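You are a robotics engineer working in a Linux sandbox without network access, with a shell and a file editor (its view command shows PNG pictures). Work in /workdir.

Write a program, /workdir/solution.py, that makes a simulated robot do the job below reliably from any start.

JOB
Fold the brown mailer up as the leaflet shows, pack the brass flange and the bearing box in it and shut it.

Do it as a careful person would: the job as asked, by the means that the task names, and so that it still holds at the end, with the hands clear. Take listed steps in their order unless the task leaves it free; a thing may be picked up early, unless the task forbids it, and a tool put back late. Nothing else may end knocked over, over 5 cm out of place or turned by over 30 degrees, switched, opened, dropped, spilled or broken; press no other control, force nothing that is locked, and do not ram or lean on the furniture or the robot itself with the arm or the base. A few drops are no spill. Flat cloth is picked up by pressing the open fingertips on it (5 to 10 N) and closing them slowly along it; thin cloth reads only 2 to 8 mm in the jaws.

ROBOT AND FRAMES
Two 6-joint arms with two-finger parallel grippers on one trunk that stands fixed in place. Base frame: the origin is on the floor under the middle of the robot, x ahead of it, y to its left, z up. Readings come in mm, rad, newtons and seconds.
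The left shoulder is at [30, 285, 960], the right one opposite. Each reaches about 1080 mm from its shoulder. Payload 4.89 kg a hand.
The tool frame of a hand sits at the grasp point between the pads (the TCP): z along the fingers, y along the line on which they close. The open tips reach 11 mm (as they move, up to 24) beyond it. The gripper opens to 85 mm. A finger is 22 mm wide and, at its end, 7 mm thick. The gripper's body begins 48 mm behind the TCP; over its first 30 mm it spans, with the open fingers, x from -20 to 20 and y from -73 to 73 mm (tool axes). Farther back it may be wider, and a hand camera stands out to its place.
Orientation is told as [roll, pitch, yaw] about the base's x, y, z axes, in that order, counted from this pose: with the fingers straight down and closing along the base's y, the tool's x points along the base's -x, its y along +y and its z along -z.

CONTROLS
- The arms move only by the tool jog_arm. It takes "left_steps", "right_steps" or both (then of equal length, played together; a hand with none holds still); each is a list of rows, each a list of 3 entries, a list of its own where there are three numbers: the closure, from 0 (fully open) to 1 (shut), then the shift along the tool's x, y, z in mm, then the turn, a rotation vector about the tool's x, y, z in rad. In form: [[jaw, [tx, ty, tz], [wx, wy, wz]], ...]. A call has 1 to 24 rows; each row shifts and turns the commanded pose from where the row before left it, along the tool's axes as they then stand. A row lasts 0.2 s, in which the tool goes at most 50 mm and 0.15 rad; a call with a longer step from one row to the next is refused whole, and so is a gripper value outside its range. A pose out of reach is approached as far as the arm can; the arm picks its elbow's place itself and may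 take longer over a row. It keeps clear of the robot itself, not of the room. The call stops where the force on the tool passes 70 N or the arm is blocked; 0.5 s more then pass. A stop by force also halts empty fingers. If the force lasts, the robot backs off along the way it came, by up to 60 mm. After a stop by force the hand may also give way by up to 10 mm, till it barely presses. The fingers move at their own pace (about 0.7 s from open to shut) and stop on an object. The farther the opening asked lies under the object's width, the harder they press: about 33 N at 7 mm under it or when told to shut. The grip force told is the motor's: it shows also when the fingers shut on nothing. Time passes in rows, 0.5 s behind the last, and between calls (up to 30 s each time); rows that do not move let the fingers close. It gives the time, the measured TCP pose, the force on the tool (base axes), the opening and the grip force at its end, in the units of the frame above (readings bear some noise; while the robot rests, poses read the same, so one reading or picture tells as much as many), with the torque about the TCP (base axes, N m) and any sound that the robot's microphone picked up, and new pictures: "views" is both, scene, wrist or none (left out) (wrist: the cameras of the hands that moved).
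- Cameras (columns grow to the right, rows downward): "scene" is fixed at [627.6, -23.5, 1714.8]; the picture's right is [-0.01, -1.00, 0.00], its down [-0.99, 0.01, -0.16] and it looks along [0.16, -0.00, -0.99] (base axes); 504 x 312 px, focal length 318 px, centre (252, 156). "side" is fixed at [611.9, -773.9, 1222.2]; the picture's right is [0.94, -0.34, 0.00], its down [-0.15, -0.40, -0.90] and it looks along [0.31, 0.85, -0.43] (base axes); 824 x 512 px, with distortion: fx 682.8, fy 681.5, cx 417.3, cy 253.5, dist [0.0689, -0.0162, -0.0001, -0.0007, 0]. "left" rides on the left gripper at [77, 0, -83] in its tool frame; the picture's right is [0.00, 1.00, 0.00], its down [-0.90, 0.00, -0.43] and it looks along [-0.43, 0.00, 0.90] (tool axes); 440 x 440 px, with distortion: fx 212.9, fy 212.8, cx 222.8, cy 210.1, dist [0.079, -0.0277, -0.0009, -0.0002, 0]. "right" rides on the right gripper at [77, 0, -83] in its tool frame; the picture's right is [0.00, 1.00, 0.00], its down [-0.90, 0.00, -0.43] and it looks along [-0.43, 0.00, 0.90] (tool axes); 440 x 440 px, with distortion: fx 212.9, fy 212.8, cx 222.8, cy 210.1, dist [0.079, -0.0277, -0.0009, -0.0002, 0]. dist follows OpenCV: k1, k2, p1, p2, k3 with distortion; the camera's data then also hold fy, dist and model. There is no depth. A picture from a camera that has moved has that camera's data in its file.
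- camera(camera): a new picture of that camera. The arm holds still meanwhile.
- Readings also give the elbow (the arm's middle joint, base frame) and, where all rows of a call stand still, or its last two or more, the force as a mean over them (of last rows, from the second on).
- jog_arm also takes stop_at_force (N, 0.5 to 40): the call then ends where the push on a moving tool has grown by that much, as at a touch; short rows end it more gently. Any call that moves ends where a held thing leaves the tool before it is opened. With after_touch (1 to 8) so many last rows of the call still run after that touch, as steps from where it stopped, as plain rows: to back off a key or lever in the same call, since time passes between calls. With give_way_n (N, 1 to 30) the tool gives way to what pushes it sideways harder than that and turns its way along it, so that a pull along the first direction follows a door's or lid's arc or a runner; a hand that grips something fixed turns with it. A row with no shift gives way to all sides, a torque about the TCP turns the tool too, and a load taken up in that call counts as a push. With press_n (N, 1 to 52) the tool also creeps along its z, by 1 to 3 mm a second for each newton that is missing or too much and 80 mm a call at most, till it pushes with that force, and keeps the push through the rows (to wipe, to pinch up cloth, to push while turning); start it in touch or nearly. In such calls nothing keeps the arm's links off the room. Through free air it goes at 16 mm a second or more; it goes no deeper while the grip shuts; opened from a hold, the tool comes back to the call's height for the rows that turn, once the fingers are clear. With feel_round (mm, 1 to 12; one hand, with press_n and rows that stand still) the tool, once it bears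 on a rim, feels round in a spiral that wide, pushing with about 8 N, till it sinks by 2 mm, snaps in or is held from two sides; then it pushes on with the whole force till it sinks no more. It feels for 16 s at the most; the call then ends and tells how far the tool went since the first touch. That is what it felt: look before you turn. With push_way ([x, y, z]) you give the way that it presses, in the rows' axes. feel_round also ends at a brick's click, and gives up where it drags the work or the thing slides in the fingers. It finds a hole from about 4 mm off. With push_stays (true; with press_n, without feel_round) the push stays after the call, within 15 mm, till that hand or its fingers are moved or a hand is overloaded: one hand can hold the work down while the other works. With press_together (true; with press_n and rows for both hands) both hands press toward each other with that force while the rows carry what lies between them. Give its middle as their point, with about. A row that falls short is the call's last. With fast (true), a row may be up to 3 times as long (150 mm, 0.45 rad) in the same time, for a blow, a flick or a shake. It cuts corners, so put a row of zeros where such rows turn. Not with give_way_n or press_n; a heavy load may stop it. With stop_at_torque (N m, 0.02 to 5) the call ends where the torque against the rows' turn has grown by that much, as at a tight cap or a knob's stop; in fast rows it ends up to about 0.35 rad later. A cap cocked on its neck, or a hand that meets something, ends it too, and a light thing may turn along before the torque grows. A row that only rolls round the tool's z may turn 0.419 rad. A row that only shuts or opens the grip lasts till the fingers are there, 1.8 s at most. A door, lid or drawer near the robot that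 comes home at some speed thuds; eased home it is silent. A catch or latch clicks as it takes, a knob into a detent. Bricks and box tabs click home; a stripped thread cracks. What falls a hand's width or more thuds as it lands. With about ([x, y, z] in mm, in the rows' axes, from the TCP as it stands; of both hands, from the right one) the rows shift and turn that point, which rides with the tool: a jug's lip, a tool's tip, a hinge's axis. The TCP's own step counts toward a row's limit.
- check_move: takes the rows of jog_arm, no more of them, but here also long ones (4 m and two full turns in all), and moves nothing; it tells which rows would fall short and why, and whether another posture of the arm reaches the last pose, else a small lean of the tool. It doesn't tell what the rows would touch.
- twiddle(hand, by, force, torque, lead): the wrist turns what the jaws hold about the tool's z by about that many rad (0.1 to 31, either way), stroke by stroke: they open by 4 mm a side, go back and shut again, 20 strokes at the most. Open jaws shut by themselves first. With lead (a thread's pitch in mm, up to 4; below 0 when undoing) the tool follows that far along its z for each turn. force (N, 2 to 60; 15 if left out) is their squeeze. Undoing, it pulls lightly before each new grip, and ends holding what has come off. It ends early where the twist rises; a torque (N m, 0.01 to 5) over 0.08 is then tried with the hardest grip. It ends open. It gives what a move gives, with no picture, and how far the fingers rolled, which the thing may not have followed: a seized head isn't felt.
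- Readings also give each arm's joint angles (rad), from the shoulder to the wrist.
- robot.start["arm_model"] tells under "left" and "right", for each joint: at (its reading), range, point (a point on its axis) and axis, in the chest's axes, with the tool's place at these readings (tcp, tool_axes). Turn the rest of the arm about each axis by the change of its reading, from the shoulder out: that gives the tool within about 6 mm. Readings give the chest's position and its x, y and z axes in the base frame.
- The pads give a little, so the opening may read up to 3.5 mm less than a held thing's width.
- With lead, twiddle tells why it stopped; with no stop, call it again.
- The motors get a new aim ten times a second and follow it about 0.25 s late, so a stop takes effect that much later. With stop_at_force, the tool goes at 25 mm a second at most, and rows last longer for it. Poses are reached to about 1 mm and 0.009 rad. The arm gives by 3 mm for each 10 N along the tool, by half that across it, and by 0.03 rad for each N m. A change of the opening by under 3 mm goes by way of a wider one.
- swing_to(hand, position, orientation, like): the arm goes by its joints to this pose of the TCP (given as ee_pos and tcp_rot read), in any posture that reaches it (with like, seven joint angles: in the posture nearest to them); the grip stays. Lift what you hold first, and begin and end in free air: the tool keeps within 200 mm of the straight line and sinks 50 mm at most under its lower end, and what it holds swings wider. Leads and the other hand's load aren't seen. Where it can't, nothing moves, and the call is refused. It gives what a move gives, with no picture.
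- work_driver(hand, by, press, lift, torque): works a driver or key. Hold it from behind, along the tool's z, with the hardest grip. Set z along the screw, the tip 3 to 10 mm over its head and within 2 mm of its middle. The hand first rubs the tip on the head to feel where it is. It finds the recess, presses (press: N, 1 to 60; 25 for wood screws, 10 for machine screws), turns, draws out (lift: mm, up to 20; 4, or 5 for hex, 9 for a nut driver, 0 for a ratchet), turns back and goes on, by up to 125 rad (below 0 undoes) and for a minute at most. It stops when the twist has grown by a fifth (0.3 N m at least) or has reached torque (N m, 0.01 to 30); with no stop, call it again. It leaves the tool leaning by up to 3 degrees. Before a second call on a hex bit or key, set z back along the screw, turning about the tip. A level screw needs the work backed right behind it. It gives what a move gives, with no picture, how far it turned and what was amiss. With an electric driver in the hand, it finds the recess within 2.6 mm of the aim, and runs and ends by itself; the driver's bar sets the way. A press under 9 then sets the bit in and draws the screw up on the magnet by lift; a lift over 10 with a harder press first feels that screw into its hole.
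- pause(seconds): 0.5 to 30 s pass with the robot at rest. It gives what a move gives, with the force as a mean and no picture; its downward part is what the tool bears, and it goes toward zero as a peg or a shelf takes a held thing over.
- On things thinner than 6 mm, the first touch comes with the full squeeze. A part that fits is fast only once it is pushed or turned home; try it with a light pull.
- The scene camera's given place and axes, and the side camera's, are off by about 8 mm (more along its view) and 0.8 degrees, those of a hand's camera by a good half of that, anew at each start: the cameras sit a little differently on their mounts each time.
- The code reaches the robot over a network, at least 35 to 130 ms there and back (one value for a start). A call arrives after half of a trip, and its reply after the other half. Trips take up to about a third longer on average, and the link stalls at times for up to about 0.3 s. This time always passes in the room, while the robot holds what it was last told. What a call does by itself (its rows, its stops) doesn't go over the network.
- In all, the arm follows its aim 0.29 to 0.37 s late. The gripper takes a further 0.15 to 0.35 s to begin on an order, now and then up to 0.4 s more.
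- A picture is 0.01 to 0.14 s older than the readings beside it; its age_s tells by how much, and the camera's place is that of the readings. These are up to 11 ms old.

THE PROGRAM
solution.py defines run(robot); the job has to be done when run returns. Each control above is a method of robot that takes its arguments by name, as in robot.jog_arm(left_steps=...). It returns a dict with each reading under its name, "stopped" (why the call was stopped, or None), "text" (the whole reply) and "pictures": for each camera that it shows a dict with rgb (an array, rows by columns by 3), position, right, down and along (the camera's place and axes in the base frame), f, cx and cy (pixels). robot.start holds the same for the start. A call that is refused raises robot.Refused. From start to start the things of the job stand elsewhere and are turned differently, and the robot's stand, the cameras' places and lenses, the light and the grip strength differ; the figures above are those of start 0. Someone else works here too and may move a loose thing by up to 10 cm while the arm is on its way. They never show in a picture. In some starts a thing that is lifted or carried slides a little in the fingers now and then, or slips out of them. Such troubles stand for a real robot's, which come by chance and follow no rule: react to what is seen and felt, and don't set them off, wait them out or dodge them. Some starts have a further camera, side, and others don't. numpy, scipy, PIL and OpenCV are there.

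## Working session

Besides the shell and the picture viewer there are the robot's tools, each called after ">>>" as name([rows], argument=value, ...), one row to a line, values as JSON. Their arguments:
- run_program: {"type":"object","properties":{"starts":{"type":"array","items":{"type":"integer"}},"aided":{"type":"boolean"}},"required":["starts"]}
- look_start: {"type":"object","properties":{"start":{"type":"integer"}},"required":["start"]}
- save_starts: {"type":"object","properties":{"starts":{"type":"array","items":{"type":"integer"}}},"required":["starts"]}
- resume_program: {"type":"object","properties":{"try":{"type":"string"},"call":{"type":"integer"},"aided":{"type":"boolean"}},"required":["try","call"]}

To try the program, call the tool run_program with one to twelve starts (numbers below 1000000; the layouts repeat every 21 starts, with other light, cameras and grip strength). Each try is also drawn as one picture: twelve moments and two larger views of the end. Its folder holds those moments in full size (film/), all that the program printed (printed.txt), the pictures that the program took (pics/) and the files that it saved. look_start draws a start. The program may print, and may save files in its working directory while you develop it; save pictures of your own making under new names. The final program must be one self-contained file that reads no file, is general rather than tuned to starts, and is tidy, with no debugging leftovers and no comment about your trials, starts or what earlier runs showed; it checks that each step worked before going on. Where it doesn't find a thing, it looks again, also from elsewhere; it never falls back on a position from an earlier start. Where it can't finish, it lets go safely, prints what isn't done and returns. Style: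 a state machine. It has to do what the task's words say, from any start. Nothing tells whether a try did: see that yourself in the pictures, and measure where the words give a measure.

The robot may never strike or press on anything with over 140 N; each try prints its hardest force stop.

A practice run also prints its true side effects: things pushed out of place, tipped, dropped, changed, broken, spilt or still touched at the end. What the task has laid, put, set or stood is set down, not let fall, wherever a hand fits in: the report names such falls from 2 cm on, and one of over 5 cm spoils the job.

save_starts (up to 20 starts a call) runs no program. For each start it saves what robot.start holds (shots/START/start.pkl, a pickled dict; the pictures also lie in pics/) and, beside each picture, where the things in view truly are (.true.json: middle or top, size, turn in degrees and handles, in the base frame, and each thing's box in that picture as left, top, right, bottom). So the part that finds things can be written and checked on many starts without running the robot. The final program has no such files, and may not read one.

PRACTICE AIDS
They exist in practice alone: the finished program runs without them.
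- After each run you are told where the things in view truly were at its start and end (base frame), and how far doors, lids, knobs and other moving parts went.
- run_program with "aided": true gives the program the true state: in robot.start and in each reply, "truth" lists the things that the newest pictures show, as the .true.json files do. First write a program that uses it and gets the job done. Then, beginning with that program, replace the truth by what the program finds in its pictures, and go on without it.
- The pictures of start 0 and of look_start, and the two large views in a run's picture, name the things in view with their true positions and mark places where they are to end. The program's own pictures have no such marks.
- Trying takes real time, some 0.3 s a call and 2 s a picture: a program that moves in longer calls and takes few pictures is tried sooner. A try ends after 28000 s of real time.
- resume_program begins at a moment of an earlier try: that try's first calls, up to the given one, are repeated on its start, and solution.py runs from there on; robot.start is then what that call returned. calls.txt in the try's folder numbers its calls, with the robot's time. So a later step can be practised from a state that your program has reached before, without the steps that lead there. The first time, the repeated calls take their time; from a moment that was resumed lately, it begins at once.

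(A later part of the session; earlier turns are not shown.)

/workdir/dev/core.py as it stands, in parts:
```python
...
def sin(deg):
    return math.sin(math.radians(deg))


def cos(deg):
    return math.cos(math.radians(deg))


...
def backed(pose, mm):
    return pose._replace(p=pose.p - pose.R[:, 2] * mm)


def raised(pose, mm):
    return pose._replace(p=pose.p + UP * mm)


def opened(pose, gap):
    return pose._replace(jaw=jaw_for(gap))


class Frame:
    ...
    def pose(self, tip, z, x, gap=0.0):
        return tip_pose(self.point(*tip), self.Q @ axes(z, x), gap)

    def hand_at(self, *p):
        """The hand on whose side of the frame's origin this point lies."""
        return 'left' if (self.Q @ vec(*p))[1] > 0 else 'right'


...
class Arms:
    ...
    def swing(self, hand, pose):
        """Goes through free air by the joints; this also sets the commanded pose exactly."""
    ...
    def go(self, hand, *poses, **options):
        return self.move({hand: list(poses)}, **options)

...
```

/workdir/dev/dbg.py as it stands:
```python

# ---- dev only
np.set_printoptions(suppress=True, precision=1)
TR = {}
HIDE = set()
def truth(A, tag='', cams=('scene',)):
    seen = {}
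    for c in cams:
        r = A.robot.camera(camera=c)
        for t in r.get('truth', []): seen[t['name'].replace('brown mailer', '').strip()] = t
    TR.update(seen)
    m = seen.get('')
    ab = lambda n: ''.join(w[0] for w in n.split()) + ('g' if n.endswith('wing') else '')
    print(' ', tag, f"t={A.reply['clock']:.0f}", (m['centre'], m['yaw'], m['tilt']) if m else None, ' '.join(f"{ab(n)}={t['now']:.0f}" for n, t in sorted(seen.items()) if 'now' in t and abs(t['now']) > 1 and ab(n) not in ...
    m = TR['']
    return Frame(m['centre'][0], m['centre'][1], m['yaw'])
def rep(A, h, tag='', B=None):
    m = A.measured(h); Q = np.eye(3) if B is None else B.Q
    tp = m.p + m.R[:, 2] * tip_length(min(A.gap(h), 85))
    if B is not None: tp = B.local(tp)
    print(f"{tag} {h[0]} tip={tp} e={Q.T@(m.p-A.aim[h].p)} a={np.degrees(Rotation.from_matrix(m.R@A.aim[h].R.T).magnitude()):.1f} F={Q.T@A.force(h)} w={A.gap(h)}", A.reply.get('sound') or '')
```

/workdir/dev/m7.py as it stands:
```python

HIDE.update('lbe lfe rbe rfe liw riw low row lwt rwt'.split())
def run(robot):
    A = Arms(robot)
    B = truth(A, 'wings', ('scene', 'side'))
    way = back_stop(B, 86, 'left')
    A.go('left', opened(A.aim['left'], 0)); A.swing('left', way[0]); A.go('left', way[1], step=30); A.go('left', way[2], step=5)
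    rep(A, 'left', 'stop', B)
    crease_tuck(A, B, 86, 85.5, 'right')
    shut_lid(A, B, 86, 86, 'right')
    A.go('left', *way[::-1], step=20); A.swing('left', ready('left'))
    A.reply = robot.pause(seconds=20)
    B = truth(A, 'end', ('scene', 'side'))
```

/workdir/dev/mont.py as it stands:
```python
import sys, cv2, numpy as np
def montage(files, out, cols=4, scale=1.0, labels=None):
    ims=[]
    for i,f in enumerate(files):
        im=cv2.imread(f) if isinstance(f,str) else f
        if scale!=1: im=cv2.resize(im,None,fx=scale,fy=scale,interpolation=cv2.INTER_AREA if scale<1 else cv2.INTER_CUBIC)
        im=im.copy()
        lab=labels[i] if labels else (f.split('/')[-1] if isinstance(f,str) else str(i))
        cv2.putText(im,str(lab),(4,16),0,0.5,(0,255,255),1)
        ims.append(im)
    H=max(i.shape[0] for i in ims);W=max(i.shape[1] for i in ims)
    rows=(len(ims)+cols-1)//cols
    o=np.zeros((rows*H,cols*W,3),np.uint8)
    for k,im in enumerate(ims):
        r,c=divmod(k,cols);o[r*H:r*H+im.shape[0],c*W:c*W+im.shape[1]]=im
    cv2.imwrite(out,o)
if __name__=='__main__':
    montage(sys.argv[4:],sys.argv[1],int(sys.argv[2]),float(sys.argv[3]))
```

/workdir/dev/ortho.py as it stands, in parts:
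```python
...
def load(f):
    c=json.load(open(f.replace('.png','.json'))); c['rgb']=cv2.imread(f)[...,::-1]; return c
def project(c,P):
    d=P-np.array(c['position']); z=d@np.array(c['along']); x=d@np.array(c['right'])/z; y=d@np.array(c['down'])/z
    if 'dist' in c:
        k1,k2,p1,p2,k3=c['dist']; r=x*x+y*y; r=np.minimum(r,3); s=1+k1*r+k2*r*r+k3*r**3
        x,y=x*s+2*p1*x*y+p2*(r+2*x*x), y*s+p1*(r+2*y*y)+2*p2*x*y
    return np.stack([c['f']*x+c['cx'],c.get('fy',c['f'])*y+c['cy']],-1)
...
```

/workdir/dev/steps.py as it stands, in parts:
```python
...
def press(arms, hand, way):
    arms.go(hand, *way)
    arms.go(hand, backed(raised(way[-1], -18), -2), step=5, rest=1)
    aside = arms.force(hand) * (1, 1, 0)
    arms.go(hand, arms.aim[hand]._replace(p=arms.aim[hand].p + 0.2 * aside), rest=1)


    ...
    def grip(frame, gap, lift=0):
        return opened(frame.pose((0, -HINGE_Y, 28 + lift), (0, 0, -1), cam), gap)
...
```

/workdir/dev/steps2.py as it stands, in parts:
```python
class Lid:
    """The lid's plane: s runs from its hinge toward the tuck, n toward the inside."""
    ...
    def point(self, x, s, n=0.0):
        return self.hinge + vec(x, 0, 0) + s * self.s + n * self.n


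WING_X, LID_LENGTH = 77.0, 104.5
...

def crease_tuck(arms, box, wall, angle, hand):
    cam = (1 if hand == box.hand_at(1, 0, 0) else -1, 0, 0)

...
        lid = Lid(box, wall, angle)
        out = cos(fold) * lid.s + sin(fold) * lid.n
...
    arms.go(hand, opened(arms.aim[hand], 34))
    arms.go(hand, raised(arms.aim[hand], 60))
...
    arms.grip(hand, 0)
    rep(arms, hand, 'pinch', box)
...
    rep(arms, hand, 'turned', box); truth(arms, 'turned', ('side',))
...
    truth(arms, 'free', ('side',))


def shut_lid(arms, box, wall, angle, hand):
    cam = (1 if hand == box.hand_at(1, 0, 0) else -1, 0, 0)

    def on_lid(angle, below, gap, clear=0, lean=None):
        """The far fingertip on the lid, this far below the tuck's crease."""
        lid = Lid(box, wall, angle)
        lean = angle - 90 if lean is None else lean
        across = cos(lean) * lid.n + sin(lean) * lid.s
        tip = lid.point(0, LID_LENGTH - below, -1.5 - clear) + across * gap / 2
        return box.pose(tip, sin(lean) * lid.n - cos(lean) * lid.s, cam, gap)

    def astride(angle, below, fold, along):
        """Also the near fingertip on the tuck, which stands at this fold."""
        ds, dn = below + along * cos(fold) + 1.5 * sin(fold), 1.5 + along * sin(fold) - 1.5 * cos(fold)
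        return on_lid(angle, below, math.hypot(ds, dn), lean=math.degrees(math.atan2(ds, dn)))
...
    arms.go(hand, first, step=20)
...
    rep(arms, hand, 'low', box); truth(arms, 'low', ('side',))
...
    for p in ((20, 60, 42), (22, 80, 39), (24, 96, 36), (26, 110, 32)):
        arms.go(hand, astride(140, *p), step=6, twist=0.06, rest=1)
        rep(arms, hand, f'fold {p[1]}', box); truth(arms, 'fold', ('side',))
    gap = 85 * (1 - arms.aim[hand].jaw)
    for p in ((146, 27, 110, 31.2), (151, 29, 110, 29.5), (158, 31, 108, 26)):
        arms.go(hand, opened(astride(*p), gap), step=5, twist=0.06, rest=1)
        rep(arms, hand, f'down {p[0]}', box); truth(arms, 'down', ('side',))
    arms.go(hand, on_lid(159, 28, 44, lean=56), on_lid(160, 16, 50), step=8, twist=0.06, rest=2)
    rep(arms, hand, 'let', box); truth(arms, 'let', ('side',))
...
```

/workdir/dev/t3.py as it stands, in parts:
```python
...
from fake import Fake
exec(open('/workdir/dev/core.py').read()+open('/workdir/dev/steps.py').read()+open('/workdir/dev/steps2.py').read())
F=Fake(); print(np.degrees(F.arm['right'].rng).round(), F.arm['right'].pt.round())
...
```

>>> resume_program(try="033_start8", call=313, aided=true)

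```text
start 8: the program ran to its end; ended at 633 s after 51 calls; force stops 0; side effects: sp mailer lid is still touched; sp mailer flap is still touched; picture: runs/035_start8/film.png
truly, at the start (base frame, mm): brown mailer middle [761.0, -11.0, 741.0], turned -74.0 degrees; brass flange middle [670.0, -281.0, 748.0], turned 34.0 degrees; brown mailer inside top [765.0, -9.0, 743.0], turned -74.0 degrees; bearing box middle [901.0, 258.0, 749.0], turned 98.0 degrees; brown mailer left inner wall middle [710.0, 165.0, 741.0], turned to 0.0 degrees (shut 90.0, open 0.0); brown mailer left wall top middle [719.0, 134.0, 741.0], turned to 0.0 degrees (shut 90.0, open 0.0); brown mailer left outer wall middle [728.0, 103.0, 741.0], turned to -0.0 degrees (shut 90.0, open 0.0); brown mailer left front ear middle [652.0, 70.0, 741.0], turned to -0.0 degrees (shut 90.0, open 0.0); brown mailer left back ear middle [810.0, 117.0, 741.0], turned to 0.0 degrees (shut 90.0, open 0.0); brown mailer front wall middle [682.0, -34.0, 741.0], turned to 0.0 degrees (shut 90.0, open 0.0); brown mailer left lid wing middle [893.0, 131.0, 741.0], turned to 0.0 degrees (shut 90.0, open 0.0); brown mailer right front ear middle [713.0, -138.0, 741.0], turned to -0.0 degrees (shut 90.0, open 0.0); brown mailer back wall middle [842.0, 13.0, 741.0], turned to -0.0 degrees (shut 90.0, open 0.0); brown mailer right inner wall middle [813.0, -186.0, 741.0], turned to 0.0 degrees (shut 90.0, open 0.0); brown mailer right wall top middle [804.0, -155.0, 741.0], turned to 0.0 degrees (shut 90.0, open 0.0); brown mailer right outer wall middle [795.0, -124.0, 741.0], turned to -0.0 degrees (shut 90.0, open 0.0)
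truly, at the end (base frame, mm): brown mailer middle [520.0, -333.0, 823.0], turned -180.0 degrees; brass flange middle [493.0, -306.0, 819.0], turned -52.0 degrees; brown mailer inside top [520.0, -336.0, 826.0], turned -180.0 degrees; bearing box middle [556.0, -307.0, 820.0], turned 0.0 degrees; brown mailer lid middle [521.0, -352.0, 955.0], turned to -17.9 degrees (shut 90.0, open 0.0); brown mailer tuck flap middle [521.0, -323.0, 996.0], turned to 110.3 degrees (shut 90.0, open 0.0); brown mailer right lid wing middle [447.0, -331.0, 954.0], turned to 98.7 degrees (shut 90.0, open 0.0); brown mailer left lid wing middle [595.0, -330.0, 953.0], turned to 99.3 degrees (shut 90.0, open 0.0); brown mailer back wall middle [521.0, -369.0, 876.0], turned to 84.1 degrees (shut 90.0, open 0.0); brown mailer right wall top middle [435.0, -305.0, 874.0], turned to 91.6 degrees (shut 90.0, open 0.0); brown mailer left wall top middle [606.0, -304.0, 874.0], turned to 92.1 degrees (shut 90.0, open 0.0); brown mailer right back ear middle [435.0, -348.0, 866.0], turned to 89.4 degrees (shut 90.0, open 0.0); brown mailer right inner wall middle [439.0, -319.0, 849.0], turned to 87.7 degrees (shut 90.0, open 0.0); brown mailer left inner wall middle [602.0, -319.0, 848.0], turned to 87.2 degrees (shut 90.0, open 0.0); brown mailer right outer wall middle [432.0, -319.0, 849.0], turned to 89.5 degrees (shut 90.0, open 0.0); brown mailer left outer wall middle [609.0, -319.0, 848.0], turned to 89.5 degrees (shut 90.0, open 0.0)
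truly, parts that move: brown mailer left inner wall turns from 90 (shut) to 0 (open) degrees: 0 at the start, 0 to 87.2 on the way, 87.2 at the end; brown mailer left wall top turns from 90 (shut) to 0 (open) degrees: 0 at the start, 0 to 92.3 on the way, 92.1 at the end; brown mailer left outer wall turns from 90 (shut) to 0 (open) degrees: -0 at the start, -0 to 89.5 on the way, 89.5 at the end; brown mailer left front ear turns from 90 (shut) to 0 (open) degrees: -0 at the start, -0 to 89.5 on the way, 89.5 at the end; brown mailer left back ear turns from 90 (shut) to 0 (open) degrees: 0 at the start, 0 to 89.4 on the way, 89.4 at the end; brown mailer front wall turns from 90 (shut) to 0 (open) degrees: 0 at the start, 0 to 89.4 on the way, 89.3 at the end; brown mailer left lid wing turns from 90 (shut) to 0 (open) degrees: 0 at the start, 0 to 99.6 on the way, 99.3 at the end; brown mailer right front ear turns from 90 (shut) to 0 (open) degrees: -0 at the start, -0 to -0 on the way, -0 at the end
  wings t=543 ([639.0, 2.0, 741.0], -89.0, 0) fw=89 llwg=100 rlwg=99
stop l tip=[-30.   69.7  50.8] e=[-0.   1.   0.2] a=0.1 F=[-0.2  0.7 -0.1] w=0.0 
pinch r tip=[ -0.7  69.6 179.2] e=[-0.8  2.1  0.9] a=0.2 F=[-1.2 -0.5  0.9] w=3.3 
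turned r tip=[ -0.5  51.9 163.8] e=[-0.4 -0.6  2.1] a=0.4 F=[-2.6 -0.6  6.7] w=2.8 
  turned t=564 ([638.0, 2.0, 741.0], -89.0, 0) bw=86 fw=89 llwg=99 rlwg=99 tf=98
  free t=569 ([638.0, 2.0, 741.0], -89.0, 0) bw=86 fw=89 llwg=99 rlwg=99 tf=50
low r tip=[ -0.9 -38.4 123.6] e=[-0.9 -1.   2.7] a=0.6 F=[2.2 1.9 5. ] w=63.1 
  low t=576 ([589.0, 3.0, 741.0], -89.0, 0) bw=91 fw=89 llwg=99 l=8 rlwg=99 tf=50
fold 60 r tip=[ -1.  -32.9 122.8] e=[-1.   0.3  6.9] a=1.4 F=[ 2.8  3.6 13.7] w=59.3 
  fold t=577 ([588.0, 3.0, 741.0], -89.0, 0) bw=91 fw=89 llwg=99 l=5 rlwg=99 tf=55
fold 80 r tip=[ -1.3 -28.8 118.7] e=[-1.3 -0.6  8.4] a=1.3 F=[ 0.3  0.7 16.5] w=56.0 
  fold t=580 ([585.0, 3.0, 741.0], -89.0, 0) bw=91 fw=89 llwg=99 l=6 rlwg=99 tf=65
fold 96 r tip=[ -1.1 -24.1 118.1] e=[-1.  -0.8  9.6] a=1.3 F=[-3.7  0.6 19.7] w=57.3 
  fold t=581 ([585.0, 3.0, 741.0], -89.0, 0) bw=91 fw=89 llwg=99 l=8 rlwg=99 tf=70
fold 110 r tip=[ -1.2 -19.2 117.2] e=[-1.2 -0.6  8.8] a=1.1 F=[ 0.4 -0.  17.3] w=57.6 
  fold t=583 ([585.0, 3.0, 741.0], -89.0, 0) bw=91 fw=89 llwg=99 l=6 rlwg=99 tf=75
down 146 r tip=[ -1.1 -22.2 112.9] e=[-1.   0.4 12.3] a=1.6 F=[ 2.3 -0.  23.2] w=58.5 
  down t=584 ([585.0, 3.0, 741.0], -89.0, 0) bw=91 fw=89 llwg=99 l=9 rlwg=99 tf=80
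down 151 r tip=[ -1.2 -23.8 111.3] e=[-1.2  0.4 17.3] a=2.4 F=[ 1.8 -2.3 32.4] w=58.7 
  down t=586 ([585.0, 3.0, 741.0], -89.0, 0) bw=91 fw=89 llwg=99 l=11 rlwg=99 tf=80
down 158 r tip=[ -1.2 -26.7 109.7] e=[-1.1 -0.2 24.1] a=3.1 F=[ 2.9 -4.6 44.8] w=59.7 
  down t=588 ([585.0, 3.0, 741.0], -89.0, 0) bw=91 fw=89 llwg=99 l=12 rlwg=99 tf=80
let r tip=[ -1.6 -41.6 116.1] e=[-1.6  6.4 19.7] a=4.9 F=[-1.6 11.2 36. ] w=68.4 
  let t=591 ([584.0, 3.0, 741.0], -89.0, 0) bw=91 fw=89 llwg=99 l=10 rlwg=99 tf=59
near r tip=[ -0.8 -44.8  94.3] e=[-0.7  8.5 24.5] a=5.1 F=[ 0.5 14.2 43.3] w=58.0 
  near t=593 ([574.0, 3.0, 741.0], -89.0, 0) bw=91 fw=89 llwg=99 l=11 rlwg=99 tf=107
home r tip=[ -1.4 -46.4  92. ] e=[-1.3  6.7 35. ] a=6.0 F=[ 6.2  1.3 67.1] w=56.1 
  home t=601 ([574.0, 3.0, 741.0], -89.0, 0) bw=91 fw=89 llwg=99 l=12 rlwg=99 tf=111
  free t=605 ([582.0, -1.0, 798.0], -89.0, 27) bw=84 llwg=99 l=-15 rlwg=99 tf=111
  end t=633 ([520.0, -333.0, 823.0], -180.0, 29) bw=84 llwg=99 l=-18 rlwg=99 tf=110
```

```bash
cd /workdir && python3 - <<'E'
s=open('dev/steps2.py').read()
a=s.index('def crease_tuck'); b=s.index('def shut_lid')
s=s[:a]+'''def crease_tuck(arms, box, wall, angle, hand):
    cam = (1 if hand == box.hand_at(1, 0, 0) else -1, 0, 0)

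    def pinch(angle, fold, gap=0, back=0, push=0):
        lid = Lid(box, wall, angle)
        out = cos(fold) * lid.s + sin(fold) * lid.n
        return opened(backed(box.pose(lid.point(0, LID_LENGTH - push) + 14 * out, -out, cam), back), gap)
    arms.go(hand, opened(arms.aim[hand], 34))
    arms.go(hand, raised(arms.aim[hand], 60))
    arms.swing(hand, pinch(angle, 0, 34, 60))
    arms.go(hand, pinch(angle, 0, 34), step=20)
    arms.grip(hand, 0)
    rep(arms, hand, 'pinch', box)
    arms.go(hand, *[pinch(angle, a, push=2.5) for a in np.linspace(0, 182 - angle, 14)], rest=2)
    rep(arms, hand, 'turned', box); truth(arms, 'turned', ('side',))
    arms.go(hand, *[pinch(a, 182 - a, push=2.5) for a in np.linspace(angle, 128, 8)[1:]], rest=2)
    rep(arms, hand, 'lowered', box); truth(arms, 'lowered', ('side',))
    arms.go(hand, *[pinch(a, 53) for a in (121, 114, 108)], pinch(108, 53, 24), rest=2)
    arms.go(hand, pinch(108, 53, 24, 60), step=20)
    truth(arms, 'free', ('side',))


'''+s[b:]
a=s.index("    arms.go(hand, on_lid(angle, -55, 62, 6, 0))"); b=s.index("    for p in ((20, 60, 42)")
s=s[:a]+'''    first = on_lid(100, 16, 78, 4)
    arms.go(hand, raised(first, 70))
    arms.go(hand, first, step=20)
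    arms.go(hand, *[on_lid(a, 16, 78, lean=(a - 90) * 1.25) for a in np.linspace(104, 140, 7)], step=15, rest=1)
    rep(arms, hand, 'low', box); truth(arms, 'low', ('side',))
    arms.go(hand, on_lid(140, 16, 56, lean=62), step=4, rest=2)
    B2 = truth(arms, 'low', ('side',))
    if np.linalg.norm(B2.origin - box.origin) > 10: return
'''+s[b:]
open('dev/steps2.py','w').write(s)
E
cat dev/core.py dev/dbg.py dev/steps.py dev/steps2.py dev/m7.py > solution.py
```

```text
(no output)
```

>>> resume_program(try="033_start8", call=313, aided=true)

```text
start 8: the program ran to its end; ended at 638 s after 56 calls; force stops 0; side effects: none; picture: runs/036_start8/film.png
truly, at the start (base frame, mm): brown mailer middle [761.0, -11.0, 741.0], turned -74.0 degrees; brass flange middle [670.0, -281.0, 748.0], turned 34.0 degrees; brown mailer inside top [765.0, -9.0, 743.0], turned -74.0 degrees; bearing box middle [901.0, 258.0, 749.0], turned 98.0 degrees; brown mailer left inner wall middle [710.0, 165.0, 741.0], turned to 0.0 degrees (shut 90.0, open 0.0); brown mailer left wall top middle [719.0, 134.0, 741.0], turned to 0.0 degrees (shut 90.0, open 0.0); brown mailer left outer wall middle [728.0, 103.0, 741.0], turned to -0.0 degrees (shut 90.0, open 0.0); brown mailer left front ear middle [652.0, 70.0, 741.0], turned to -0.0 degrees (shut 90.0, open 0.0); brown mailer left back ear middle [810.0, 117.0, 741.0], turned to 0.0 degrees (shut 90.0, open 0.0); brown mailer front wall middle [682.0, -34.0, 741.0], turned to 0.0 degrees (shut 90.0, open 0.0); brown mailer left lid wing middle [893.0, 131.0, 741.0], turned to 0.0 degrees (shut 90.0, open 0.0); brown mailer right front ear middle [713.0, -138.0, 741.0], turned to -0.0 degrees (shut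 90.0, open 0.0); brown mailer back wall middle [842.0, 13.0, 741.0], turned to -0.0 degrees (shut 90.0, open 0.0); brown mailer right inner wall middle [813.0, -186.0, 741.0], turned to 0.0 degrees (shut 90.0, open 0.0); brown mailer right wall top middle [804.0, -155.0, 741.0], turned to 0.0 degrees (shut 90.0, open 0.0); brown mailer right outer wall middle [795.0, -124.0, 741.0], turned to -0.0 degrees (shut 90.0, open 0.0)
truly, at the end (base frame, mm): brown mailer middle [641.0, 2.0, 741.0], turned -88.0 degrees; brass flange middle [641.0, -25.0, 751.0], turned 36.0 degrees; brown mailer inside top [645.0, 2.0, 743.0], turned -88.0 degrees; bearing box middle [641.0, 38.0, 752.0], turned 92.0 degrees; brown mailer left wall top middle [638.0, 87.0, 800.0], turned to 92.3 degrees (shut 90.0, open 0.0); brown mailer right wall top middle [643.0, -83.0, 800.0], turned to 91.7 degrees (shut 90.0, open 0.0); brown mailer left outer wall middle [638.0, 90.0, 771.0], turned to 89.5 degrees (shut 90.0, open 0.0); brown mailer right outer wall middle [643.0, -87.0, 771.0], turned to 89.5 degrees (shut 90.0, open 0.0); brown mailer left inner wall middle [638.0, 83.0, 771.0], turned to 87.0 degrees (shut 90.0, open 0.0); brown mailer left lid wing middle [639.0, 75.0, 777.0], turned to 99.2 degrees (shut 90.0, open 0.0); brown mailer right inner wall middle [643.0, -79.0, 771.0], turned to 87.6 degrees (shut 90.0, open 0.0); brown mailer right lid wing middle [644.0, -72.0, 777.0], turned to 98.6 degrees (shut 90.0, open 0.0); brown mailer lid middle [641.0, 2.0, 798.0], turned to 91.2 degrees (shut 90.0, open 0.0); brown mailer front wall middle [586.0, 0.0, 771.0], turned to 89.1 degrees (shut 90.0, open 0.0); brown mailer back wall middle [694.0, 3.0, 771.0], turned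 to 91.3 degrees (shut 90.0, open 0.0)
truly, parts that move: brown mailer left inner wall turns from 90 (shut) to 0 (open) degrees: 0 at the start, 0 to 87 on the way, 87 at the end; brown mailer left wall top turns from 90 (shut) to 0 (open) degrees: 0 at the start, 0 to 92.3 on the way, 92.3 at the end; brown mailer left outer wall turns from 90 (shut) to 0 (open) degrees: -0 at the start, -0 to 89.5 on the way, 89.5 at the end; brown mailer left front ear turns from 90 (shut) to 0 (open) degrees: -0 at the start, -0 to 89.5 on the way, 89.5 at the end; brown mailer left back ear turns from 90 (shut) to 0 (open) degrees: 0 at the start, 0 to 0 on the way, 0 at the end; brown mailer front wall turns from 90 (shut) to 0 (open) degrees: 0 at the start, 0 to 89.4 on the way, 89.1 at the end; brown mailer left lid wing turns from 90 (shut) to 0 (open) degrees: 0 at the start, 0 to 99.6 on the way, 99.2 at the end; brown mailer right front ear turns from 90 (shut) to 0 (open) degrees: -0 at the start, -0 to -0 on the way, -0 at the end
=[ 0.8 -5.  11.6] w=2.6 
  lowered t=566 ([638.0, 2.0, 742.0], -89.0, 0) bw=87 fw=89 llwg=99 l=38 rlwg=99 tf=57
  free t=570 ([639.0, 2.0, 741.0], -89.0, 0) bw=86 fw=89 llwg=99 l=17 rlwg=99 tf=50
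low r tip=[ -0.4 -47.8 127.8] e=[-0.5 -1.3  0.7] a=0.4 F=[-0.4  2.6  1.6] w=78.8 
  low t=577 ([639.0, 2.0, 741.0], -89.0, 0) bw=91 fw=89 llwg=99 l=45 rlwg=99 tf=50
  low t=579 ([633.0, 2.0, 741.0], -88.0, 0) bw=91 fw=89 llwg=99 l=43 rlwg=99 tf=54
fold 60 r tip=[ -0.2 -34.8 116.4] e=[-0.2 -1.2  1. ] a=0.2 F=[ 0.4 -0.3  1.7] w=57.1 
  fold t=581 ([633.0, 2.0, 741.0], -88.0, 0) bw=91 fw=89 llwg=99 l=44 rlwg=99 tf=72
fold 80 r tip=[  0.9 -30.  110.7] e=[ 0.9 -1.6  1.6] a=0.1 F=[ 0.8 -2.   3.1] w=50.2 
  fold t=582 ([634.0, 2.0, 741.0], -88.0, 0) bw=91 fw=89 llwg=99 l=45 rlwg=99 tf=90
fold 96 r tip=[  0.1 -24.2 106.8] e=[ 0.  -1.3  1. ] a=0.3 F=[ 0.6 -1.9  1.9] w=43.3 
  fold t=584 ([643.0, 2.0, 741.0], -89.0, 0) bw=91 fw=89 llwg=99 l=48 rlwg=99 tf=93
STOP stopped in row 2 (right hand): the held thing left the tool; the commanded pose is now the measured one
fold 110 r tip=[ -0.2 -17.8 104.6] e=[-0.2 -0.  -0.3] a=0.6 F=[ 0.5 -3.8  2.1] w=36.7 
  fold t=588 ([643.0, 2.0, 741.0], -89.0, 0) bw=91 fw=89 llwg=99 l=49 rlwg=99 tf=109
down 146 r tip=[  0.1 -22.3  97.6] e=[ 0.2 -0.8  0.7] a=0.5 F=[-1.3 -2.4  2.1] w=36.7 
  down t=590 ([643.0, 2.0, 741.0], -89.0, 0) bw=91 fw=89 llwg=99 l=54 rlwg=99 tf=107
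down 151 r tip=[  0.2 -23.2  90.6] e=[0.3 0.2 0.3] a=0.4 F=[ 0.6 -3.4  3.4] w=37.6 
  down t=592 ([644.0, 2.0, 741.0], -89.0, 0) bw=91 fw=89 llwg=99 l=58 rlwg=99 tf=108
STOP stopped in row 3 (right hand): the held thing left the tool; the commanded pose is now the measured one
down 158 r tip=[  0.  -26.5  81.4] e=[ 0.1 -0.7 -0.1] a=0.5 F=[ 1.1 -3.   1.6] w=36.6 
  down t=595 ([644.0, 2.0, 741.0], -89.0, 0) bw=91 fw=89 llwg=99 l=66 rlwg=99 tf=104
let r tip=[ -0.1 -49.5  93. ] e=[-0.2 -0.2  0.8] a=0.5 F=[0.3 1.4 1.5] w=50.8 
  let t=598 ([641.0, 2.0, 741.0], -88.0, 0) bw=91 fw=89 llwg=99 l=66 rlwg=99 tf=104
near r tip=[  0.8 -54.   69.6] e=[0.8 0.8 1.4] a=0.5 F=[-0.2 -1.2  1.5] w=50.5 
  near t=600 ([641.0, 2.0, 741.0], -88.0, 0) bw=91 fw=89 llwg=99 l=83 rlwg=99 tf=96
home r tip=[  0.6 -54.3  57.5] e=[0.4 0.6 1.7] a=0.9 F=[2.6 0.8 5.6] w=50.8 
  home t=607 ([641.0, 2.0, 741.0], -88.0, 0) bw=91 fw=89 llwg=99 l=91 rlwg=99 tf=88
  free t=610 ([641.0, 2.0, 741.0], -88.0, 0) bw=91 fw=89 llwg=99 l=91 rlwg=99 tf=88
  end t=638 ([641.0, 2.0, 741.0], -88.0, 0) fw=89 llwg=99 l=91 rlwg=99
```

```bash
cd /workdir
head -8 runs/036_start8/printed.txt | cut -c1-200; python3 -c "
import cv2,sys,glob
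sys.path.insert(0,'dev')
from mont import montage
fs=sorted(glob.glob('runs/036_start8/pics/*side.png'))
fs=[fs[i] for i in (-12,-9,-6,-1)]
montage([cv2.imread(f)[180:480,260:590] for f in fs],'view/a.png',4,1,[f[-12:] for f in fs])
"; python3 - <<'E'
import pickle,json,glob
for s in range(20):
    S=pickle.load(open(f'/workdir/shots/{s}/start.pkl','rb'))
    T={}
    for f in glob.glob(f'/workdir/shots/{s}/pics/*.true.json'):
        d=json.load(open(f)); d=d if isinstance(d,list) else d.get('things',d)
        for t in d: T[t['name']]=t
    c=S['pictures']['scene']
    print(s,list(S['pictures']),[round(v) for v in c['position']],c['rgb'].shape[:2],round(c['f']),*[(T[n]['centre'][:2],T[n]['yaw']) if n in T else None for n in ('brown mailer','brass flange','bearing box')])
E
```

```text
  wings t=543 ([639.0, 2.0, 741.0], -89.0, 0) fw=89 llwg=100 rlwg=99
stop l tip=[-30.   69.7  50.8] e=[-0.   1.   0.2] a=0.1 F=[-0.2  0.7 -0.1] w=0.0 
pinch r tip=[ -0.7  69.6 179.2] e=[-0.8  2.1  0.9] a=0.2 F=[-1.2 -0.5  0.9] w=3.3 
turned r tip=[ -0.6  51.4 164. ] e=[-0.5 -0.9  2.3] a=0.4 F=[ 0.6 -0.7  6.6] w=2.6 
  turned t=563 ([638.0, 2.0, 741.0], -89.0, 0) bw=86 fw=89 llwg=99 rlwg=99 tf=97
lowered r tip=[  0.  -21.1 144.3] e=[ 0.1 -2.6  3.6] a=1.0 F=[ 0.8 -5.  11.6] w=2.6 
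  lowered t=566 ([638.0, 2.0, 742.0], -89.0, 0) bw=87 fw=89 llwg=99 l=38 rlwg=99 tf=57
  free t=570 ([639.0, 2.0, 741.0], -89.0, 0) bw=86 fw=89 llwg=99 l=17 rlwg=99 tf=50
0 ['scene', 'right', 'left', 'side'] [628, -24, 1715] (312, 504) 318 ([730.0, -39.0], -104.0) ([863.0, -244.0], -62.0) ([905.0, 182.0], 33.0)
1 ['scene', 'right', 'left', 'side'] [593, -193, 1761] (312, 504) 295 ([859.0, 125.0], 65.0) ([821.0, -270.0], 134.0) ([704.0, 364.0], 174.0)
2 ['scene', 'right', 'left', 'side'] [527, 213, 1748] (312, 504) 259 ([798.0, 190.0], -136.0) ([757.0, -156.0], -103.0) ([715.0, 408.0], -126.0)
3 ['scene', 'right', 'left', 'side'] [623, 187, 1793] (312, 504) 294 ([769.0, 23.0], -137.0) ([695.0, -189.0], -120.0) ([772.0, 443.0], 63.0)
4 ['scene', 'right', 'left', 'side'] [346, 143, 1824] (312, 504) 395 ([765.0, 133.0], -66.0) ([682.0, -108.0], 53.0) ([802.0, 460.0], -98.0)
5 ['scene', 'right', 'left', 'side'] [609, 50, 1783] (312, 504) 298 ([775.0, 68.0], -70.0) ([688.0, -144.0], -18.0) ([691.0, 465.0], 62.0)
6 ['scene', 'right', 'left', 'side'] [392, -62, 2264] (312, 504) 429 ([795.0, 222.0], -78.0) ([864.0, -78.0], -151.0) ([879.0, 477.0], 123.0)
7 ['scene', 'right', 'left', 'side'] [714, -168, 1810] (312, 504) 228 ([867.0, 5.0], 131.0) ([806.0, -331.0], 110.0) ([847.0, 369.0], 118.0)
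8 ['scene', 'right', 'left', 'side'] [534, -53, 1743] (312, 504) 308 ([761.0, -11.0], -74.0) ([670.0, -281.0], 34.0) ([901.0, 258.0], 98.0)
9 ['scene', 'right', 'left', 'side'] [726, -117, 1725] (312, 504) 323 ([796.0, 144.0], -83.0) ([908.0, -208.0], -27.0) ([903.0, 314.0], -121.0)
10 ['scene', 'right', 'left', 'side'] [636, -75, 1812] (312, 504) 330 ([794.0, 44.0], -180.0) ([700.0, -276.0], 26.0) ([904.0, 351.0], -171.0)
11 ['scene', 'right', 'left', 'side'] [699, 20, 1817] (312, 504) 287 ([842.0, 162.0], 132.0) ([772.0, -263.0], -179.0) ([766.0, 397.0], 29.0)
12 ['scene', 'right', 'left', 'side'] [510, 432, 1739] (312, 504) 316 ([804.0, 152.0], -143.0) ([694.0, -120.0], 162.0) ([745.0, 466.0], -107.0)
13 ['scene', 'right', 'left', 'side'] [404, -320, 1861] (312, 504) 429 ([687.0, 61.0], -86.0) ([866.0, -220.0], 64.0) ([841.0, 238.0], -12.0)
14 ['scene', 'right', 'left', 'side'] [495, 103, 1739] (312, 504) 270 ([733.0, -41.0], -78.0) ([691.0, -246.0], 73.0) ([713.0, 321.0], 34.0)
15 ['scene', 'right', 'left', 'side'] [414, -4, 1884] (312, 504) 429 ([822.0, -24.0], 34.0) ([965.0, -266.0], -52.0) ([941.0, 232.0], 75.0)
16 ['scene', 'right', 'left', 'side'] [479, -29, 1773] (312, 504) 292 ([803.0, 0.0], 154.0) ([641.0, -332.0], 114.0) ([647.0, 249.0], -79.0)
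17 ['scene', 'right', 'left', 'side'] [581, -208, 1807] (312, 504) 330 ([802.0, -155.0], 8.0) ([779.0, -345.0], 138.0) ([720.0, 196.0], 92.0)
18 ['scene', 'right', 'left', 'side'] [660, 185, 1972] (312, 504) 338 ([834.0, -82.0], 50.0) ([858.0, -298.0], -90.0) ([862.0, 355.0], -136.0)
19 ['scene', 'right', 'left', 'side'] [661, 39, 1764] (312, 504) 375 ([784.0, 19.0], -25.0) ([764.0, -259.0], 171.0) ([730.0, 310.0], 135.0)
```

View /workdir/view/a.png

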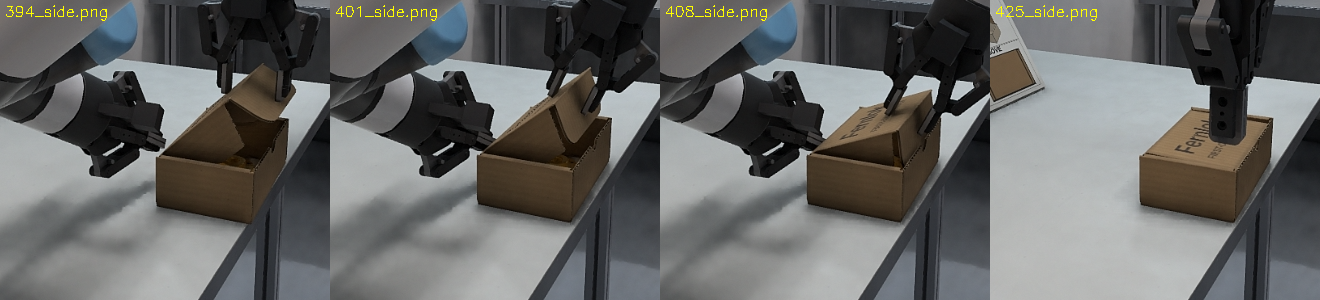

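```bash
cd /workdir && python3 - <<'E'
import sys,pickle,cv2,numpy as np
sys.path.insert(0,'dev')
from ortho import project
from mont import montage
ims=[]
for s in range(20):
    c=pickle.load(open(f'shots/{s}/start.pkl','rb'))['pictures']['scene']
    Y,X=np.meshgrid(np.arange(750,-750,-5.),np.arange(1350,450,-5.))
    uv=project(c,np.stack([X,Y,X*0+740],-1)).astype(np.float32)
    im=cv2.remap(np.ascontiguousarray(c['rgb'][...,::-1]),uv[...,0],uv[...,1],cv2.INTER_LINEAR)
    for y in (-400,0,400):
        for x in (600,800,1000): cv2.circle(im,(int((750-y)/5),int((1350-x)/5)),1,(0,0,255),-1)
    ims.append(im)
montage(ims,'view/a.png',4)
c=pickle.load(open(f'shots/0/start.pkl','rb'))['pictures']['left']; print({k:v for k,v in c.items() if k!='rgb'})
E
```

```text
{'position': array([ 454.7,  176.5, 1068.4]), 'right': array([4.0e-04, 1.0e+00, 1.7e-03]), 'down': array([ 0.903 , -0.0011,  0.4296]), 'along': array([ 0.4296,  0.0014, -0.903 ]), 'f': 212.9, 'cx': 222.8, 'cy': 210.1, 'fy': 212.8, 'dist': array([ 0.079 , -0.0277, -0.0009, -0.0002,  0.    ]), 'model': 'radial', 'age_s': 0.021}
```

View /workdir/view/a.png

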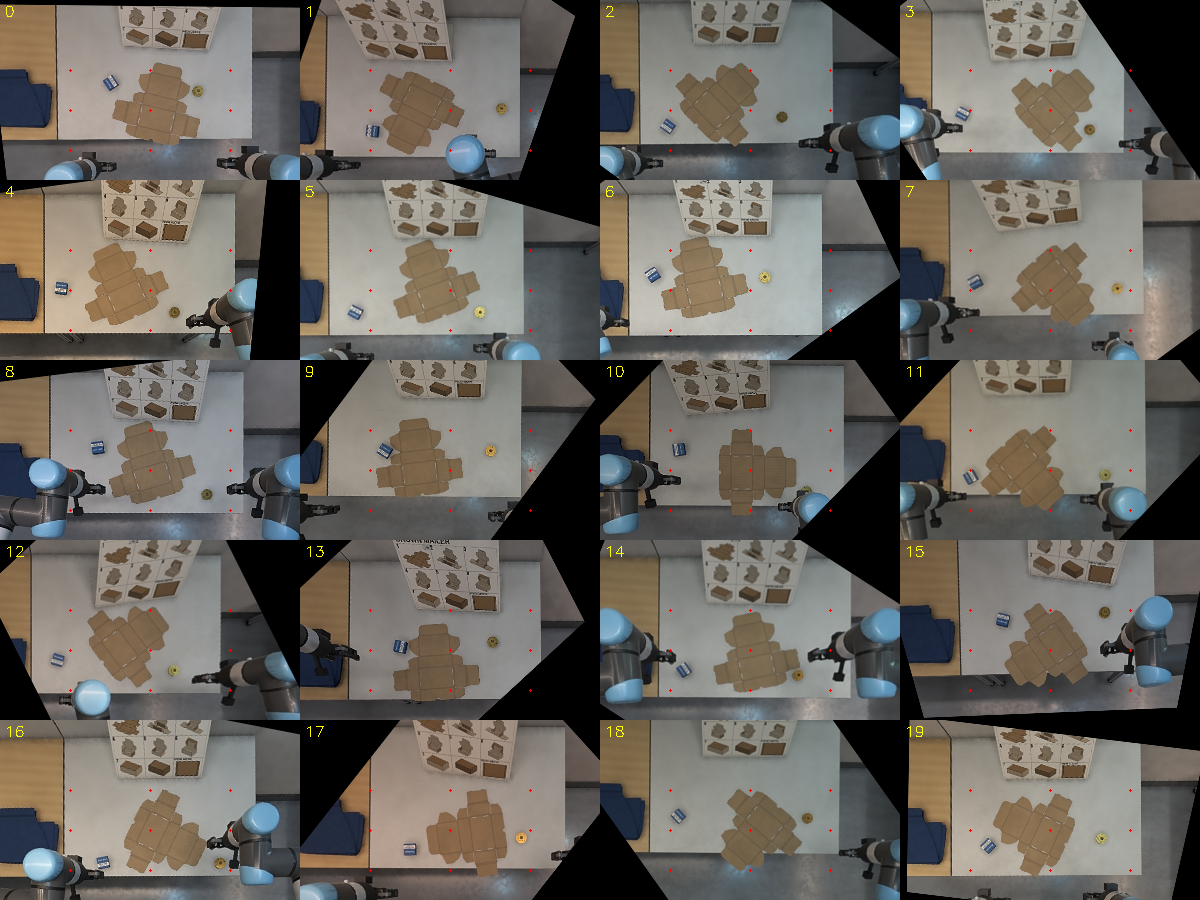

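```bash
cd /workdir && cat > dev/data.py <<'E'
import pickle,json,glob
def shot(s):
    S=pickle.load(open(f'/workdir/shots/{s}/start.pkl','rb')); T={}
    for f in glob.glob(f'/workdir/shots/{s}/pics/*.true.json'):
        d=json.load(open(f)); d=d if isinstance(d,list) else d.get('things',d)
        for t in d: T[t['name']]=t
    return S,T
E
python3 - <<'E'
import sys,cv2,numpy as np
sys.path.insert(0,'dev')
from ortho import project
from data import shot
from mont import montage
np.set_printoptions(precision=2,suppress=True,linewidth=200)
ims=[]
for s in range(20):
    S,T=shot(s); c=S['pictures']['scene']; im=c['rgb'].astype(float)
    g=im.min(2); w=np.median(im[g>np.percentile(g,80)],0); n=im/w
    def at(P,r=2):
        u,v=project(c,np.array(P,float)).round().astype(int); return n[v-r:v+r+1,u-r:u+r+1].reshape(-1,3)
    def ch(p): p=np.median(p,0); return np.array([p.mean(),(p[0]-p[2])/p.sum(),(2*p[1]-p[0]-p[2])/p.sum()])
    m=T['brown mailer']['centre']
    out=[ch(at(m))]
    for name in ('brass flange','bearing box'):
        if name in T:
            p=at(T[name]['centre'],14); k=(p[:,0]-p[:,2])/p.sum(1); k=k if name[1]=='r' else -k
            out.append(ch(p[np.argsort(-k)[:80]]))
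    print(s,w,*out)
    if s<10:
        ims.append(S['pictures']['left' if s%2 else 'right']['rgb'][...,::-1])
montage(ims,'view/a.png',5,0.6)
print(T['brass flange'],T['bearing box'])
E
```

```text
0 [168. 164. 161.] [0.68 0.14 0.  ] [0.54 0.22 0.11] [ 0.5  -0.26 -0.06]
1 [145. 139. 137.] [0.66 0.14 0.01] [0.64 0.25 0.1 ] [ 0.49 -0.23 -0.06]
2 [133. 137. 135.] [0.73 0.16 0.01] [0.46 0.22 0.08] [ 0.57 -0.21 -0.06]
3 [165. 166. 160.] [0.68 0.13 0.02] [0.49 0.25 0.08] [ 0.53 -0.21 -0.05]
4 [178. 168. 153.] [0.72 0.16 0.02] [0.42 0.26 0.12] [ 0.5  -0.24 -0.06]
5 [171. 172. 165.] [0.69 0.14 0.02] [0.94 0.19 0.13] [ 0.55 -0.22 -0.06]
6 [180. 185. 181.] [0.7  0.15 0.01] [0.84 0.21 0.12] [ 0.46 -0.25 -0.05]
7 [152. 149. 138.] [0.7  0.13 0.01] [0.87 0.22 0.07] [ 0.51 -0.19 -0.06]
8 [151. 153. 156.] [0.7  0.14 0.01] [0.46 0.2  0.13] [ 0.44 -0.3  -0.07]
9 [152. 149. 141.] [0.68 0.15 0.01] [0.79 0.31 0.1 ] [ 0.45 -0.26 -0.06]
10 [131. 132. 128.] [0.67 0.15 0.01] [0.67 0.15 0.13] [ 0.36 -0.3  -0.06]
11 [147. 146. 135.] [0.7  0.16 0.01] [0.71 0.17 0.15] [ 0.52 -0.17 -0.06]
12 [158. 152. 147.] [0.7  0.15 0.  ] [0.72 0.17 0.14] [ 0.53 -0.22 -0.06]
13 [141. 138. 137.] [0.64 0.15 0.  ] [0.5  0.25 0.12] [ 0.25 -0.35 -0.09]
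14 [150. 152. 149.] [0.69 0.13 0.02] [0.58 0.27 0.06] [ 0.44 -0.24 -0.06]
15 [143. 142. 139.] [0.68 0.14 0.  ] [0.41 0.29 0.11] [ 0.46 -0.3  -0.07]
16 [167. 164. 159.] [0.7  0.15 0.01] [0.53 0.26 0.08] [ 0.54 -0.21 -0.05]
17 [163. 150. 141.] [0.68 0.15 0.01] [0.88 0.3  0.09] [ 0.53 -0.2  -0.06]
18 [140. 144. 139.] [0.69 0.14 0.01] [0.56 0.26 0.07] [ 0.53 -0.22 -0.06]
19 [169. 169. 160.] [0.67 0.16 0.  ] [0.63 0.23 0.17] [ 0.54 -0.22 -0.06]
{'name': 'brass flange', 'centre': [764.0, -259.0, 748.0], 'size': [54.0, 54.0, 17.0], 'yaw': 171.0, 'tilt': 0, 'foot_top_z': [740.0, 757.0], 'box': [-12, 261, 12, 284]} {'name': 'bearing box', 'centre': [730.0, 310.0, 749.0], 'size': [56.0, 56.0, 18.0], 'yaw': 135.0, 'tilt': 0, 'foot_top_z': [740.0, 758.0], 'box': [245, 241, 284, 276]}<stdin>:18: RuntimeWarning: invalid value encountered in divide
```

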